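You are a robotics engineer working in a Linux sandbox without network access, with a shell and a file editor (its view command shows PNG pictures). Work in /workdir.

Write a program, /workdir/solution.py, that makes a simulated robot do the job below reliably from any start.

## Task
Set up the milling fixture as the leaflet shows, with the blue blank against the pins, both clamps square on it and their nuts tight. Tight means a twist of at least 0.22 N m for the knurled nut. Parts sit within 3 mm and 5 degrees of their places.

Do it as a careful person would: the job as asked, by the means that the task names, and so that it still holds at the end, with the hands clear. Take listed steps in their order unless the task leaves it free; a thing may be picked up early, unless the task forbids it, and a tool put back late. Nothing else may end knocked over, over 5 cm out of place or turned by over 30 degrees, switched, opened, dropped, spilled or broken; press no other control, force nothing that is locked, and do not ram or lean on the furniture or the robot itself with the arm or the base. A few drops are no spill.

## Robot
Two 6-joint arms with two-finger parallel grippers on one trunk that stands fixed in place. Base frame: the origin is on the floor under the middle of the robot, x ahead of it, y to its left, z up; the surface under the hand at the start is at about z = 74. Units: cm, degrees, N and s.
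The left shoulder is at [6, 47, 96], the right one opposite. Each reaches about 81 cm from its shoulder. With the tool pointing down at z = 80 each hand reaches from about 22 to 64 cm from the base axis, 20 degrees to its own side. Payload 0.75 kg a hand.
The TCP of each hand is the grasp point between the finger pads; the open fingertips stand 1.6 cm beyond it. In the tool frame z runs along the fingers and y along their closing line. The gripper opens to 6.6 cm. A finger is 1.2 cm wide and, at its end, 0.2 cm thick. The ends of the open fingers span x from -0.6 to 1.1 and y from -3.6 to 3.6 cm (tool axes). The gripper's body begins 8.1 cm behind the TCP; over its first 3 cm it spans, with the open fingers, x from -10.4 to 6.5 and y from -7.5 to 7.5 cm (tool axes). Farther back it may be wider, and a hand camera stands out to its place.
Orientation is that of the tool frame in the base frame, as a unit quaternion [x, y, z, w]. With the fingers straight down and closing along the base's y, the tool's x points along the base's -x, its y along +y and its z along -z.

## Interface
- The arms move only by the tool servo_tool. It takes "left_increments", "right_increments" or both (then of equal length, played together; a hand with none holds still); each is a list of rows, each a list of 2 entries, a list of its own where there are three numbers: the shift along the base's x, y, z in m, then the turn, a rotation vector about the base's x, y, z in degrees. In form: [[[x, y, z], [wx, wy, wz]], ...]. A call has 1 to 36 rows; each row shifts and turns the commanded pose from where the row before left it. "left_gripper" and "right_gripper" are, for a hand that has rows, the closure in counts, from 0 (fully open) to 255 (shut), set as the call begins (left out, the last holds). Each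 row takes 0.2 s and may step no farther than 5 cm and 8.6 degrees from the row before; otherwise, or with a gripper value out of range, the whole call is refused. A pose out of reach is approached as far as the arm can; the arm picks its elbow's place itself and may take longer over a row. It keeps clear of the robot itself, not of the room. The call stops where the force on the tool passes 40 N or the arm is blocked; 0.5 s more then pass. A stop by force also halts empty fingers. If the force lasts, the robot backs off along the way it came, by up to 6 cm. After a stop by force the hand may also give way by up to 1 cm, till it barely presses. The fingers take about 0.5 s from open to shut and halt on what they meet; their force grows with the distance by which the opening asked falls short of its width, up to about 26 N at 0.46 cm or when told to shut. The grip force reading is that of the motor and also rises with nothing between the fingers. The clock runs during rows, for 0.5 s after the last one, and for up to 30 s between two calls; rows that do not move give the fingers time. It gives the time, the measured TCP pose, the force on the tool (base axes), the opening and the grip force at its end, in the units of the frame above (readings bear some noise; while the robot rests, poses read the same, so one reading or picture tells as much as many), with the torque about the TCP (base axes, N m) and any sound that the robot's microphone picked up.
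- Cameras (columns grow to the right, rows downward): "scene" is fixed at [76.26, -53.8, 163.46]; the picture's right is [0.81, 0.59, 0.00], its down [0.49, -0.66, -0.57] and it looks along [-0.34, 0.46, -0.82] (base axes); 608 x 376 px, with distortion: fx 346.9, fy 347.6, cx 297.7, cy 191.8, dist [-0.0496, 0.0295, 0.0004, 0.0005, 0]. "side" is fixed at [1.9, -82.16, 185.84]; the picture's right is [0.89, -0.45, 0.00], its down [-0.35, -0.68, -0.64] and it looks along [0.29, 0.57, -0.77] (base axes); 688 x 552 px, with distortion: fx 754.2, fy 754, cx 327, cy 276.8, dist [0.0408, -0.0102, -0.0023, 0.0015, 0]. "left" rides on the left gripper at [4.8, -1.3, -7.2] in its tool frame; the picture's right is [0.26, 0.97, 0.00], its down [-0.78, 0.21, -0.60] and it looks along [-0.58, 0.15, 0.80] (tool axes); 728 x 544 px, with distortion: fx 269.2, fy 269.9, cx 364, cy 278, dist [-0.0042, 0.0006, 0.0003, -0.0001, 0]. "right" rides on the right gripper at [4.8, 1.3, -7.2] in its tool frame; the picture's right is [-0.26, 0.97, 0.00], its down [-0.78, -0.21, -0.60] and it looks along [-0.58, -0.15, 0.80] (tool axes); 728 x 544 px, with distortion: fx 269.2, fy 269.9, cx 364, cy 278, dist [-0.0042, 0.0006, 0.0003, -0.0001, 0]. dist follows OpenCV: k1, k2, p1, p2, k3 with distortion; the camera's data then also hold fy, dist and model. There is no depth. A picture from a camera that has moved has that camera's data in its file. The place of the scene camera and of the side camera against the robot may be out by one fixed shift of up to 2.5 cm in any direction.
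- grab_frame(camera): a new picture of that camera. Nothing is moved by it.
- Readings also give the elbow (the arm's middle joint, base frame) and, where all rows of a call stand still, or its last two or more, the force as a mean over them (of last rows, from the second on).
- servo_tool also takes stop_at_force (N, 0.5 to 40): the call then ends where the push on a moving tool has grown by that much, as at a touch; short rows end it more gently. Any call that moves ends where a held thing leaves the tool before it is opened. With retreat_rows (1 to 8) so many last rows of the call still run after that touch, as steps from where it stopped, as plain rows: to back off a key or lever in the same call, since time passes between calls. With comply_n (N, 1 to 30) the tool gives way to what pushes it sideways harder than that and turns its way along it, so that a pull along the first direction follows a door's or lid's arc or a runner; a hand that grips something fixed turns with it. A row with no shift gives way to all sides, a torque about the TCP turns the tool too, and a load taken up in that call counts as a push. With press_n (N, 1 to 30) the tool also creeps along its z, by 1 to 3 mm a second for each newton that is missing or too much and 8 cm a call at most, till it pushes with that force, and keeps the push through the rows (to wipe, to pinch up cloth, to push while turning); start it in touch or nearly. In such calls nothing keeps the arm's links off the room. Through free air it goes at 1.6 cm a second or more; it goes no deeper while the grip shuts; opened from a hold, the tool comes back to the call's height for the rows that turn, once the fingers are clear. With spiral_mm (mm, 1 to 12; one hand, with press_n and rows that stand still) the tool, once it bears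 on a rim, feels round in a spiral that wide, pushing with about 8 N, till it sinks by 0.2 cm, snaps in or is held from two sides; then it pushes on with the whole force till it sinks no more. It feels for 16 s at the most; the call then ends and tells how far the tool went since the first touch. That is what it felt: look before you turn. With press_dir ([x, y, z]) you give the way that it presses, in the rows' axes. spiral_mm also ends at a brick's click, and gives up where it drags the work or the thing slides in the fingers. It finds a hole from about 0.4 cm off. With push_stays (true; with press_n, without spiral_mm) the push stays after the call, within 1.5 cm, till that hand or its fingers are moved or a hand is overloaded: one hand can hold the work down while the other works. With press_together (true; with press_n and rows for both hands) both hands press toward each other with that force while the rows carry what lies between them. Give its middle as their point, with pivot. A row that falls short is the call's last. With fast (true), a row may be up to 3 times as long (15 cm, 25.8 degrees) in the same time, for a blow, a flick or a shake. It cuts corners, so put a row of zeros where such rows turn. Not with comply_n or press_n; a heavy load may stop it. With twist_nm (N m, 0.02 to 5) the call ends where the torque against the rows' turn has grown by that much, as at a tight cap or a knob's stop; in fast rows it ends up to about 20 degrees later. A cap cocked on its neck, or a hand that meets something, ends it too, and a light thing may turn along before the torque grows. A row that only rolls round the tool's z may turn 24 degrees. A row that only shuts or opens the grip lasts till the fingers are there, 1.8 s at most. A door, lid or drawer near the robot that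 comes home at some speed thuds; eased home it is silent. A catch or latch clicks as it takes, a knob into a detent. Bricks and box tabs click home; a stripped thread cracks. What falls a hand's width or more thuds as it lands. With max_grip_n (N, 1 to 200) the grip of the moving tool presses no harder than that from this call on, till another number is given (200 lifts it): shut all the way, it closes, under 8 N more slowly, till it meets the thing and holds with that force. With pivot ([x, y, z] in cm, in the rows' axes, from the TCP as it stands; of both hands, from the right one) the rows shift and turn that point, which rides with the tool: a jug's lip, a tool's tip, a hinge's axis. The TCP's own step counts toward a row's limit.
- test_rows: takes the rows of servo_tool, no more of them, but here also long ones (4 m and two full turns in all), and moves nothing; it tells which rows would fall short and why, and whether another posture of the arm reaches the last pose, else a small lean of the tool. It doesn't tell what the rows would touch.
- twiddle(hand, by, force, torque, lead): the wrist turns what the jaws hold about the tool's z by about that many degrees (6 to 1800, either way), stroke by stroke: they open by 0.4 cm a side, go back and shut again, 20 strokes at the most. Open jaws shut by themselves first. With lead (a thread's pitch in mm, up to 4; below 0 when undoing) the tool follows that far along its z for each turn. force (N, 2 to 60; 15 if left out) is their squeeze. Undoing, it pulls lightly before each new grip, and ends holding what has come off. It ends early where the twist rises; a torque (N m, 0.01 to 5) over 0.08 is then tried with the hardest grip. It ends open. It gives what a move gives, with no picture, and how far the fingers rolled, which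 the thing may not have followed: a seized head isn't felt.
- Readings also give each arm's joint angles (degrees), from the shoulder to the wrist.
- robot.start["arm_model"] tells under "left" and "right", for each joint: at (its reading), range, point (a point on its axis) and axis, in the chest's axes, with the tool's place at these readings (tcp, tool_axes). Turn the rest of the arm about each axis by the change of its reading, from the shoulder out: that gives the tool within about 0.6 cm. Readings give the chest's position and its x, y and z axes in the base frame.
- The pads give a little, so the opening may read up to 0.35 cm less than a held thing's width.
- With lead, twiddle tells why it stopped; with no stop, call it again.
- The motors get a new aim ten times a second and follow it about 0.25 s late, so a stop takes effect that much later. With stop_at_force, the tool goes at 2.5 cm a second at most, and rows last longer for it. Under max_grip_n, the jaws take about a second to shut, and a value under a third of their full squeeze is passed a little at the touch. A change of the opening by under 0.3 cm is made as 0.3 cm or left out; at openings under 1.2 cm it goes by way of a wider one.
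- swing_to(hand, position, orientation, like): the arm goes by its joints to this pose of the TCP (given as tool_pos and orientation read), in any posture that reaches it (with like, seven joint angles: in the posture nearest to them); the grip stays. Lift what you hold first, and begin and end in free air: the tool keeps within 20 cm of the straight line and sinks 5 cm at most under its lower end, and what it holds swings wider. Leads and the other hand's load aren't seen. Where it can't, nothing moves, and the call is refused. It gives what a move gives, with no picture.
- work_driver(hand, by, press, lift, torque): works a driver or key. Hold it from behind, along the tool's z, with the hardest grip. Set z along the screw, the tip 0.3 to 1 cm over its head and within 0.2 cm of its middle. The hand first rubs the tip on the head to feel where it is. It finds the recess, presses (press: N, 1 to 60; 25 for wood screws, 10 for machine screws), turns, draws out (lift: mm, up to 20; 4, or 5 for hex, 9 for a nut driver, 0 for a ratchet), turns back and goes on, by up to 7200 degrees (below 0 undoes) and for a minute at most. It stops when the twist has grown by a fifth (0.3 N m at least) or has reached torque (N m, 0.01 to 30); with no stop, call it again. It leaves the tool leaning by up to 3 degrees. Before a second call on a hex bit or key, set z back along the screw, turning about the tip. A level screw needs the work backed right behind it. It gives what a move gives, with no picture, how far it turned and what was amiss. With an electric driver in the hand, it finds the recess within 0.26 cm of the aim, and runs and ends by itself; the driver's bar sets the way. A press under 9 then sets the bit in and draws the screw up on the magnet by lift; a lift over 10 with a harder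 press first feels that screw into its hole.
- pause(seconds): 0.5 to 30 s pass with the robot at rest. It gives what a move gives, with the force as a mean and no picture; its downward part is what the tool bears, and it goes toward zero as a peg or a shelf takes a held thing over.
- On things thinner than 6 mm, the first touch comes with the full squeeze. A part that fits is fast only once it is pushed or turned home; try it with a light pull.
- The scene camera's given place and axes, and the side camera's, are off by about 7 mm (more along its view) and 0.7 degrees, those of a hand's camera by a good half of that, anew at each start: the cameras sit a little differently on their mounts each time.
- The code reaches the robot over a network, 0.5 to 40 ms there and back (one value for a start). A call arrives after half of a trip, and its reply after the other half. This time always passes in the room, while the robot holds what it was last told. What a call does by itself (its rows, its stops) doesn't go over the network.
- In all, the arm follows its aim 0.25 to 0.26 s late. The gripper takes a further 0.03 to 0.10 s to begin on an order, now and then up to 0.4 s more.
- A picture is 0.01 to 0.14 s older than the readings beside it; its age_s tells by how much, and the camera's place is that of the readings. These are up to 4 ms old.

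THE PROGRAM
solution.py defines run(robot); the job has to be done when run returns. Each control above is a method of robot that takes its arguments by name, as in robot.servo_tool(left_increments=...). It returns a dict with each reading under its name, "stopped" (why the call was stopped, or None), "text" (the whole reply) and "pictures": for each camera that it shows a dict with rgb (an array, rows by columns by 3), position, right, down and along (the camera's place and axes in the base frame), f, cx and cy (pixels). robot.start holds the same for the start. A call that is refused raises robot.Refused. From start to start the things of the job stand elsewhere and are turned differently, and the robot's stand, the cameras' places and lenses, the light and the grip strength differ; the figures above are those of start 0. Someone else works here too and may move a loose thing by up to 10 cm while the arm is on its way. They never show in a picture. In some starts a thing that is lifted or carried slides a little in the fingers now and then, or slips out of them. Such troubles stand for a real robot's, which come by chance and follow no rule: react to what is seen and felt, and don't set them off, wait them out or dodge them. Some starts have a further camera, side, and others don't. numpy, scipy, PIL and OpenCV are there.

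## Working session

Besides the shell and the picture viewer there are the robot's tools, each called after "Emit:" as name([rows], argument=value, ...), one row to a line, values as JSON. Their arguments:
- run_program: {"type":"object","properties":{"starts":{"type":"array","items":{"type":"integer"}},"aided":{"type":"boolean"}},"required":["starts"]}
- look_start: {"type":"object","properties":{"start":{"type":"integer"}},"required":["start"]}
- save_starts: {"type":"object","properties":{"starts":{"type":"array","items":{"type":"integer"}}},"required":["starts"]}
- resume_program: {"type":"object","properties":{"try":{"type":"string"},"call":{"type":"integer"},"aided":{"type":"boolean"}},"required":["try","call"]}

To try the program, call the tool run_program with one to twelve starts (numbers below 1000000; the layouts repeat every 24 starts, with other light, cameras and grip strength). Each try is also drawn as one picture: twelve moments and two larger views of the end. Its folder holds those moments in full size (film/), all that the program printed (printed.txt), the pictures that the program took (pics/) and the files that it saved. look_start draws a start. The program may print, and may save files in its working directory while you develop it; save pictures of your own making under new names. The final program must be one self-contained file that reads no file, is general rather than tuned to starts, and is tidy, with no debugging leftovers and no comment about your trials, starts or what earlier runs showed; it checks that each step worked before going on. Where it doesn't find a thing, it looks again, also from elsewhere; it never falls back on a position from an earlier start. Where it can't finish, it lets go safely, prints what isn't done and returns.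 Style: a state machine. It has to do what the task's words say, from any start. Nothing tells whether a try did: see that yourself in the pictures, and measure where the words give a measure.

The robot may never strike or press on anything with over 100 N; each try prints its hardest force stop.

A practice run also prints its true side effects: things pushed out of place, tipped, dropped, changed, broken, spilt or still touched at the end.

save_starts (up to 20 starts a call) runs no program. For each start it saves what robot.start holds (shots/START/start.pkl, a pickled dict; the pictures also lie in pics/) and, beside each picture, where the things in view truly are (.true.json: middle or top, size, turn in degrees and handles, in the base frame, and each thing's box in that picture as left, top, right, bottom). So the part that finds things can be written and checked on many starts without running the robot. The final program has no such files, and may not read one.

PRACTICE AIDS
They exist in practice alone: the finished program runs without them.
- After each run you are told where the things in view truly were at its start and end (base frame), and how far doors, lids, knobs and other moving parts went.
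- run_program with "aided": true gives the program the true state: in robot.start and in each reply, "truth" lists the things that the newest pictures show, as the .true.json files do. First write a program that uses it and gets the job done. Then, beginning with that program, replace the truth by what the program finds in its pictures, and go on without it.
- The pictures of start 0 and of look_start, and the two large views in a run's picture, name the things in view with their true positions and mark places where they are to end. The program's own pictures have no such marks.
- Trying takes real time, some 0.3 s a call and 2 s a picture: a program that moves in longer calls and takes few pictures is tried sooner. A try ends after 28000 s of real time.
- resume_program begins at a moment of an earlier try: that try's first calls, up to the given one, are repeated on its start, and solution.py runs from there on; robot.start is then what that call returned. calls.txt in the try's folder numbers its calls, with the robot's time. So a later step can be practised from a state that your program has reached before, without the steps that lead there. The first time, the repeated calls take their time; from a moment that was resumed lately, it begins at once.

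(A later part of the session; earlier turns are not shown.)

Emit:
resume_program(try="011_start7", call=38)

```text
start 7: the program ran to its end; ended at 127 s after 60 calls; force stops 0; side effects: none; picture: runs/014_start7/film.png
truly, at the start (base frame, cm): rest button middle [34.2, 1.2, 75.3], turned 64.0 degrees; rest button middle [37.6, 38.0, 75.3], turned -153.0 degrees; rest button middle [35.1, 25.9, 75.3], turned 141.0 degrees; locating pin middle [37.5, 29.8, 75.8], turned -72.0 degrees; locating pin middle [33.7, 18.9, 75.8], turned 48.0 degrees; locating pin middle [33.2, 7.3, 75.8], turned 144.0 degrees; heel post middle [35.4, 33.3, 75.9], turned 55.0 degrees; heel post middle [64.7, 14.9, 75.9], turned 84.0 degrees; blued blank middle [70.4, -31.4, 74.6], turned -20.0 degrees; strap clamp middle [57.2, -17.9, 74.6], turned 31.0 degrees; thick washer middle [39.8, -23.1, 75.9], turned -98.0 degrees; strap clamp middle [39.1, -13.6, 74.6], turned -122.0 degrees; thick washer middle [39.0, -29.0, 75.9], turned -98.0 degrees; knurled nut middle [49.9, -42.1, 74.8], turned 52.0 degrees; knurled nut middle [57.3, -26.8, 74.8], turned -63.0 degrees; washer board middle [39.4, -26.1, 75.0], turned -98.0 degrees
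truly, at the end (base frame, cm): rest button middle [37.6, 38.0, 75.3], turned -153.0 degrees; rest button middle [35.1, 25.9, 75.3], turned 141.0 degrees; locating pin middle [37.5, 29.8, 75.8], turned -72.0 degrees; locating pin middle [33.7, 18.9, 75.8], turned 48.0 degrees; heel post middle [35.4, 33.3, 75.9], turned 55.0 degrees; heel post middle [64.7, 14.9, 75.9], turned 84.0 degrees; blued blank middle [70.4, -31.4, 74.6], turned -20.0 degrees; strap clamp middle [57.2, -17.9, 74.6], turned 31.0 degrees; thick washer middle [39.8, -23.1, 75.9], turned -98.0 degrees; strap clamp middle [39.1, -13.6, 74.6], turned -122.0 degrees; thick washer middle [39.0, -29.0, 75.9], turned -98.0 degrees; knurled nut middle [49.9, -42.1, 74.8], turned 52.0 degrees; knurled nut middle [57.3, -26.8, 74.8], turned -63.0 degrees; pin stand middle [49.0, 27.0, 75.1], turned -90.0 degrees; washer board middle [39.4, -26.1, 75.0], turned -98.0 degrees; milling fixture leaflet middle [83.2, -0.7, 87.3], turned -85.0 degrees
```

```bash
cd /workdir; cat runs/014*/log.txt | cut -c1-200
```

```text
[40 61] fast err [-0.9 -1.8  0.7] dq [-0.15  0.06 -0.21 -0.09  0.06 -0.4 ] sense [ 1  1  1 -1 -1 -1] cmd-q [ 0.47 -0.57  0.04 -0.07 -0.36  0.02]
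[41 62]  wait err [-0.8 -1.8  0.3] dq [-0.15  0.09 -0.18 -0.09 -0.   -0.4 ] sense [ 1  1  1 -1 -1 -1] cmd-q [ 0.47 -0.6   0.02 -0.07 -0.3   0.02]
[42 63]  wait err [-0.8 -1.8  0.2] dq [-0.15  0.09 -0.16 -0.09 -0.05 -0.4 ] sense [ 1  1  1 -1 -1 -1] cmd-q [ 0.47 -0.6  -0.01 -0.07 -0.25  0.02]
[43 64]  wait err [-0.8 -1.7 -0.2] dq [-0.14  0.11 -0.14 -0.09 -0.06 -0.4 ] sense [ 1  1  1 -1 -1 -1] cmd-q [ 0.46 -0.62 -0.02 -0.08 -0.24  0.02]
[44 65] z2 0.6 err [-0.6  0.1 -0.5] dq [-0.1   0.07 -0.11  0.3   0.3  -0.01] sense [ 1  1  1  1 -1  1] cmd-q [ 0.42 -0.58 -0.05 -0.06 -0.6   0.39]
[45 66]  wait err [-0.7  0.3 -0.9] dq [-0.11  0.07 -0.04  0.37  0.27 -0.03] sense [ 1  1  1  1 -1  1] cmd-q [ 0.43 -0.58 -0.12 -0.13 -0.57  0.41]
[46 67] z1.5 0.6 err [-1.4 -0.1  1.5] dq [-0.09 -0.26  0.15 -0.05  0.19  0.25] sense [ 1  1  1 -1 -1  1] cmd-q [ 0.41 -0.26 -0.3  -0.12 -0.49  0.13]
[47 68]  wait err [-1.3  0.1  1.1] dq [-0.08 -0.23  0.14 -0.04  0.19  0.25] sense [ 1  1  1 -1 -1  1] cmd-q [ 0.4  -0.29 -0.3  -0.12 -0.49  0.13]
[48 69] z1 0.6 err [-1.2  0.   0.2] dq [-0.07 -0.16  0.24 -0.07 -0.04  0.28] sense [ 1  1  1  1 -1 -1] cmd-q [ 0.39 -0.35 -0.4   0.31 -0.26 -0.66]
[49 70]  wait err [-1.2  0.1 -0.1] dq [-0.06 -0.14  0.24 -0.08 -0.02  0.28] sense [ 1  1  1  1 -1 -1] cmd-q [ 0.38 -0.38 -0.4   0.32 -0.28 -0.66]
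[50 71] z0.5 0.6 err [-0.7 -0.1  0.3] dq [-0.05 -0.11  0.15 -0.02 -0.05  0.24] sense [ 1  1  1  1 -1 -1] cmd-q [ 0.37 -0.41 -0.3   0.26 -0.25 -0.62]
[51 72]  wait err [-0.7  0.1  0. ] dq [-0.02 -0.09  0.16 -0.11 -0.05  0.22] sense [ 1  1  1  1 -1 -1] cmd-q [ 0.34 -0.42 -0.31  0.35 -0.25 -0.6 ]
[52 73] z0 0.6 err [-0.8  0.4 -0.4] dq [-0.02 -0.07  0.18 -0.04  0.03  0.16] sense [ 1  1  1  1 -1 -1] cmd-q [ 0.34 -0.45 -0.33  0.28 -0.32 -0.54]
[53 74]  wait err [-0.9  0.5 -0.8] dq [-0.02 -0.03  0.17 -0.03  0.05  0.19] sense [ 1  1  1  1 -1 -1] cmd-q [ 0.34 -0.49 -0.32  0.27 -0.35 -0.57]
[55 77] fast err [1.1 0.6 1.4] dq [ 0.07 -0.11 -0.02  0.22 -0.05 -0.27] sense [ 1  1  1  1 -1 -1] cmd-q [ 0.25 -0.4  -0.15  0.02 -0.25 -0.11]
[56 78]  wait err [1.2 0.6 1.1] dq [ 0.07 -0.09  0.02  0.22 -0.12 -0.28] sense [ 1  1  1  1 -1 -1] cmd-q [ 0.25 -0.42 -0.19  0.02 -0.18 -0.1 ]
[57 79]  wait err [1.3 0.7 0.7] dq [ 0.09 -0.08  0.06  0.23 -0.17 -0.27] sense [ 1  1  1  1 -1 -1] cmd-q [ 0.23 -0.44 -0.23  0.01 -0.13 -0.11]
[58 80]  wait err [1.3 0.9 0.3] dq [ 0.08 -0.04  0.06  0.33 -0.15 -0.36] sense [ 1  1  1  1 -1 -1] cmd-q [ 0.24 -0.47 -0.23 -0.09 -0.15 -0.02]
[59 82] z2 0.25 err [ 0.6  1.5 -1.4] dq [ 0.09  0.2  -0.26  0.19  0.56 -0.21] sense [ 1  1  1 -1 -1  1] cmd-q [ 0.23 -0.72  0.1  -0.35 -0.86  0.59]
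[60 83]  wait err [ 0.6  1.7 -2. ] dq [ 0.1   0.26 -0.26  0.18  0.57 -0.21] sense [ 1  1  1 -1 -1  1] cmd-q [ 0.22 -0.78  0.1  -0.34 -0.87  0.59]
[61 84] z1.5 0.25 err [-1.1 -0.9  0.2] dq [-0.16  0.03 -0.12  0.14  0.22 -0.1 ] sense [-1  1  1 -1 -1  1] cmd-q [-0.16 -0.54 -0.04 -0.3  -0.52  0.48]
[62 86]  wait err [-1.4 -1.1 -0.6] dq [-0.16  0.11 -0.13 -0.04  0.21 -0.06] sense [-1  1  1 -1 -1  1] cmd-q [-0.16 -0.62 -0.02 -0.13 -0.51  0.44]
[63 87] z1 0.25 err [-0.9 -1.   0.5] dq [-0.13  0.09 -0.35  0.02  0.49  0.3 ] sense [ 1  1  1  1 -1  1] cmd-q [ 0.45 -0.61  0.2   0.21 -0.79  0.08]
[64 88]  wait err [-0.9 -0.7  0.2] dq [-0.12  0.09 -0.29  0.02  0.47  0.28] sense [ 1  1  1  1 -1  1] cmd-q [ 0.44 -0.61  0.14  0.22 -0.76  0.1 ]
[65 89] z0.5 0.25 err [-1.   0.4 -0.6] dq [-0.11 -0.03  0.12  0.31  0.14 -0.47] sense [ 1  1  1  1 -1 -1] cmd-q [ 0.43 -0.49 -0.27 -0.07 -0.44  0.09]
[66 90]  wait err [-1.   0.5 -0.9] dq [-0.1  -0.02  0.14  0.31  0.14 -0.47] sense [ 1  1  1  1 -1 -1] cmd-q [ 0.42 -0.5  -0.29 -0.07 -0.44  0.09]
[67 91] z0 0.25 err [-0.6 -0.1 -0.3] dq [-0.06  0.05 -0.11  0.06  0.27 -0.03] sense [ 1  1  1 -1 -1  1] cmd-q [ 0.38 -0.57 -0.04 -0.22 -0.57  0.41]
[68 92]  wait err [-0.6  0.  -0.6] dq [-0.05  0.07 -0.09  0.05  0.26 -0.02] sense [ 1  1  1 -1 -1  1] cmd-q [ 0.37 -0.59 -0.06 -0.21 -0.56  0.4 ]
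[70 96] fast err [-1.   1.1  0.4] dq [-0.01 -0.37  0.57  0.07 -0.26 -0.48] sense [ 1  1  1  1 -1 -1] cmd-q [ 0.33 -0.08 -0.7   0.18  0.15  0.1 ]
[71 97]  wait err [-1.1  1.3 -1. ] dq [-0.01 -0.21  0.56  0.09 -0.25 -0.48] sense [ 1  1  1  1 -1 -1] cmd-q [ 0.33 -0.24 -0.69  0.17  0.14  0.1 ]
[72 98]  wait err [-1.1  1.4 -1.2] dq [ 0.   -0.22  0.62  0.09 -0.28 -0.48] sense [ 1  1  1  1 -1 -1] cmd-q [ 0.32 -0.23 -0.75  0.17  0.17  0.1 ]
[73 99]  wait err [-1.1  1.5 -1.4] dq [ 0.01 -0.2   0.63  0.09 -0.29 -0.48] sense [ 1  1  1  1 -1 -1] cmd-q [ 0.31 -0.25 -0.76  0.17  0.18  0.1 ]
[74 100] z2 0.6 err [-0.9  1.6 -1.8] dq [ 0.02  0.11  0.14  0.14  0.24 -0.15] sense [ 1  1  1 -1 -1  1] cmd-q [ 0.3  -0.56 -0.27 -0.28 -0.36  0.53]
[75 101]  wait err [-0.9  1.7 -2.1] dq [ 0.03  0.13  0.16  0.14  0.24 -0.15] sense [ 1  1  1 -1 -1  1] cmd-q [ 0.29 -0.59 -0.28 -0.28 -0.35  0.53]
[76 102] z1.5 0.6 err [ 0.   1.  -2.1] dq [ 0.04  0.32 -0.17  0.13  0.3  -0.13] sense [ 1  1  1 -1 -1  1] cmd-q [ 0.28 -0.78  0.05 -0.27 -0.41  0.51]
[77 103]  wait err [ 0.   0.1 -2.4] dq [ 0.04  0.3  -0.07 -0.07 -0.01 -0.11] sense [ 1  1  1 -1 -1  1] cmd-q [ 0.28 -0.75 -0.06 -0.07 -0.1   0.49]
[78 104] z1 0.6 err [-0.8 -0.2 -1.5] dq [-0.06  0.05  0.21 -0.04 -0.19  0.11] sense [-1  1  1  1 -1  1] cmd-q [-0.26 -0.5  -0.33  0.29  0.08  0.27]
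[79 105]  wait err [-1.  -0.2 -1.7] dq [-0.08  0.06  0.23 -0.04 -0.19  0.11] sense [-1  1  1  1 -1  1] cmd-q [-0.24 -0.51 -0.35  0.3   0.08  0.27]
[80 106] z0.5 0.6 err [-0.1 -0.5 -1. ] dq [-0.09  0.01  0.19  0.13 -0.35  0.07] sense [ 1  1  1  1 -1 -1] cmd-q [ 0.41 -0.46 -0.31  0.13  0.24 -0.45]
[81 107]  wait err [-0.1 -0.3 -1.2] dq [-0.07  0.03  0.21  0.13 -0.36  0.07] sense [ 1  1  1  1 -1 -1] cmd-q [ 0.39 -0.48 -0.33  0.13  0.25 -0.45]
[82 108] z0 0.6 err [-0.8 -0.4 -1.5] dq [-0.05  0.11  0.1  -0.11 -0.11 -0.37] sense [ 1  1  1 -1 -1 -1] cmd-q [ 0.37 -0.56 -0.21 -0.04 -0.01 -0.01]
[83 109]  wait err [-0.9 -0.2 -1.7] dq [-0.04  0.1   0.16 -0.1  -0.14 -0.37] sense [ 1  1  1 -1 -1 -1] cmd-q [ 0.36 -0.56 -0.27 -0.04  0.03 -0.01]
[85 112] fast err [-0.1  0.6 -1.5] dq [ 0.01  0.04  0.22  0.08 -0.19 -0.2 ] sense [ 1  1  1  1 -1 -1] cmd-q [ 0.31 -0.49 -0.35  0.18  0.08 -0.18]
[86 113]  wait err [-0.1  0.6 -1.7] dq [ 0.02  0.06  0.24  0.08 -0.2  -0.2 ] sense [ 1  1  1  1 -1 -1] cmd-q [ 0.3  -0.51 -0.37  0.18  0.09 -0.18]
[87 114]  wait err [-0.2  0.8 -1.9] dq [ 0.02  0.06  0.26  0.08 -0.19 -0.2 ] sense [ 1  1  1  1 -1 -1] cmd-q [ 0.3  -0.51 -0.39  0.18  0.08 -0.18]
[88 115]  wait err [-0.2  1.  -2.1] dq [ 0.05  0.08  0.27  0.05 -0.17 -0.18] sense [ 1  1  1  1 -1 -1] cmd-q [ 0.27 -0.53 -0.4   0.21  0.06 -0.2 ]
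[89 116] z2 0.25 err [-0.7  1.6 -0.2] dq [ 0.06 -0.27  0.52  0.07 -0.19  0.19] sense [ 1  1  1  1 -1  1] cmd-q [ 0.26 -0.19 -0.65  0.19  0.07  0.19]
[90 118]  wait err [-0.8  1.8 -0.4] dq [ 0.05 -0.26  0.54  0.1  -0.17  0.19] sense [ 1  1  1  1 -1  1] cmd-q [ 0.27 -0.2  -0.67  0.16  0.05  0.19]
[91 119] z1.5 0.25 err [-0.2  0.8  0.6] dq [ 0.07 -0.09  0.04 -0.05  0.19 -0.26] sense [-1  1 -1 -1 -1 -1] cmd-q [-0.39 -0.36 -1.1  -0.1  -0.3  -0.12]
[92 120]  wait err [0.1 0.4 0. ] dq [ 0.05  0.05 -0.11 -0.05  0.18 -0.27] sense [-1  1 -1 -1 -1 -1] cmd-q [-0.37 -0.5  -0.96 -0.09 -0.29 -0.11]
[93 121] z1 0.25 err [ 0.1 -0.4 -0.5] dq [ 0.02  0.25 -0.36 -0.15  0.34  0.23] sense [-1  1  1  1 -1  1] cmd-q [-0.34 -0.7   0.24  0.4  -0.45  0.15]
[94 122]  wait err [-0.1 -0.2 -0.8] dq [ 0.02  0.24 -0.3  -0.15  0.3   0.23] sense [-1  1  1  1 -1  1] cmd-q [-0.34 -0.7   0.18  0.4  -0.41  0.15]
[95 123] z0.5 0.25 err [-0.2  0.5 -1.4] dq [ 0.02  0.12  0.07  0.03 -0.02  0.03] sense [-1  1  1  1 -1 -1] cmd-q [-0.34 -0.57 -0.19  0.23 -0.1  -0.41]
[96 124]  wait err [-0.3  0.5 -1.8] dq [ 0.    0.16  0.07  0.04 -0.01 -0.04] sense [-1  1  1  1 -1 -1] cmd-q [-0.32 -0.62 -0.19  0.22 -0.1  -0.34]
[97 126] z0 0.25 err [-0.1  0.1 -0.3] dq [-0.01  0.11 -0.14  0.02  0.19 -0.03] sense [-1  1  1  1 -1 -1] cmd-q [-0.31 -0.57  0.03  0.23 -0.3  -0.35]
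[98 127]  wait err [-0.2  0.1 -0.6] dq [-0.02  0.13 -0.13  0.02  0.18 -0.03] sense [-1  1  1  1 -1 -1] cmd-q [-0.3  -0.59  0.01  0.23 -0.29 -0.35]
```

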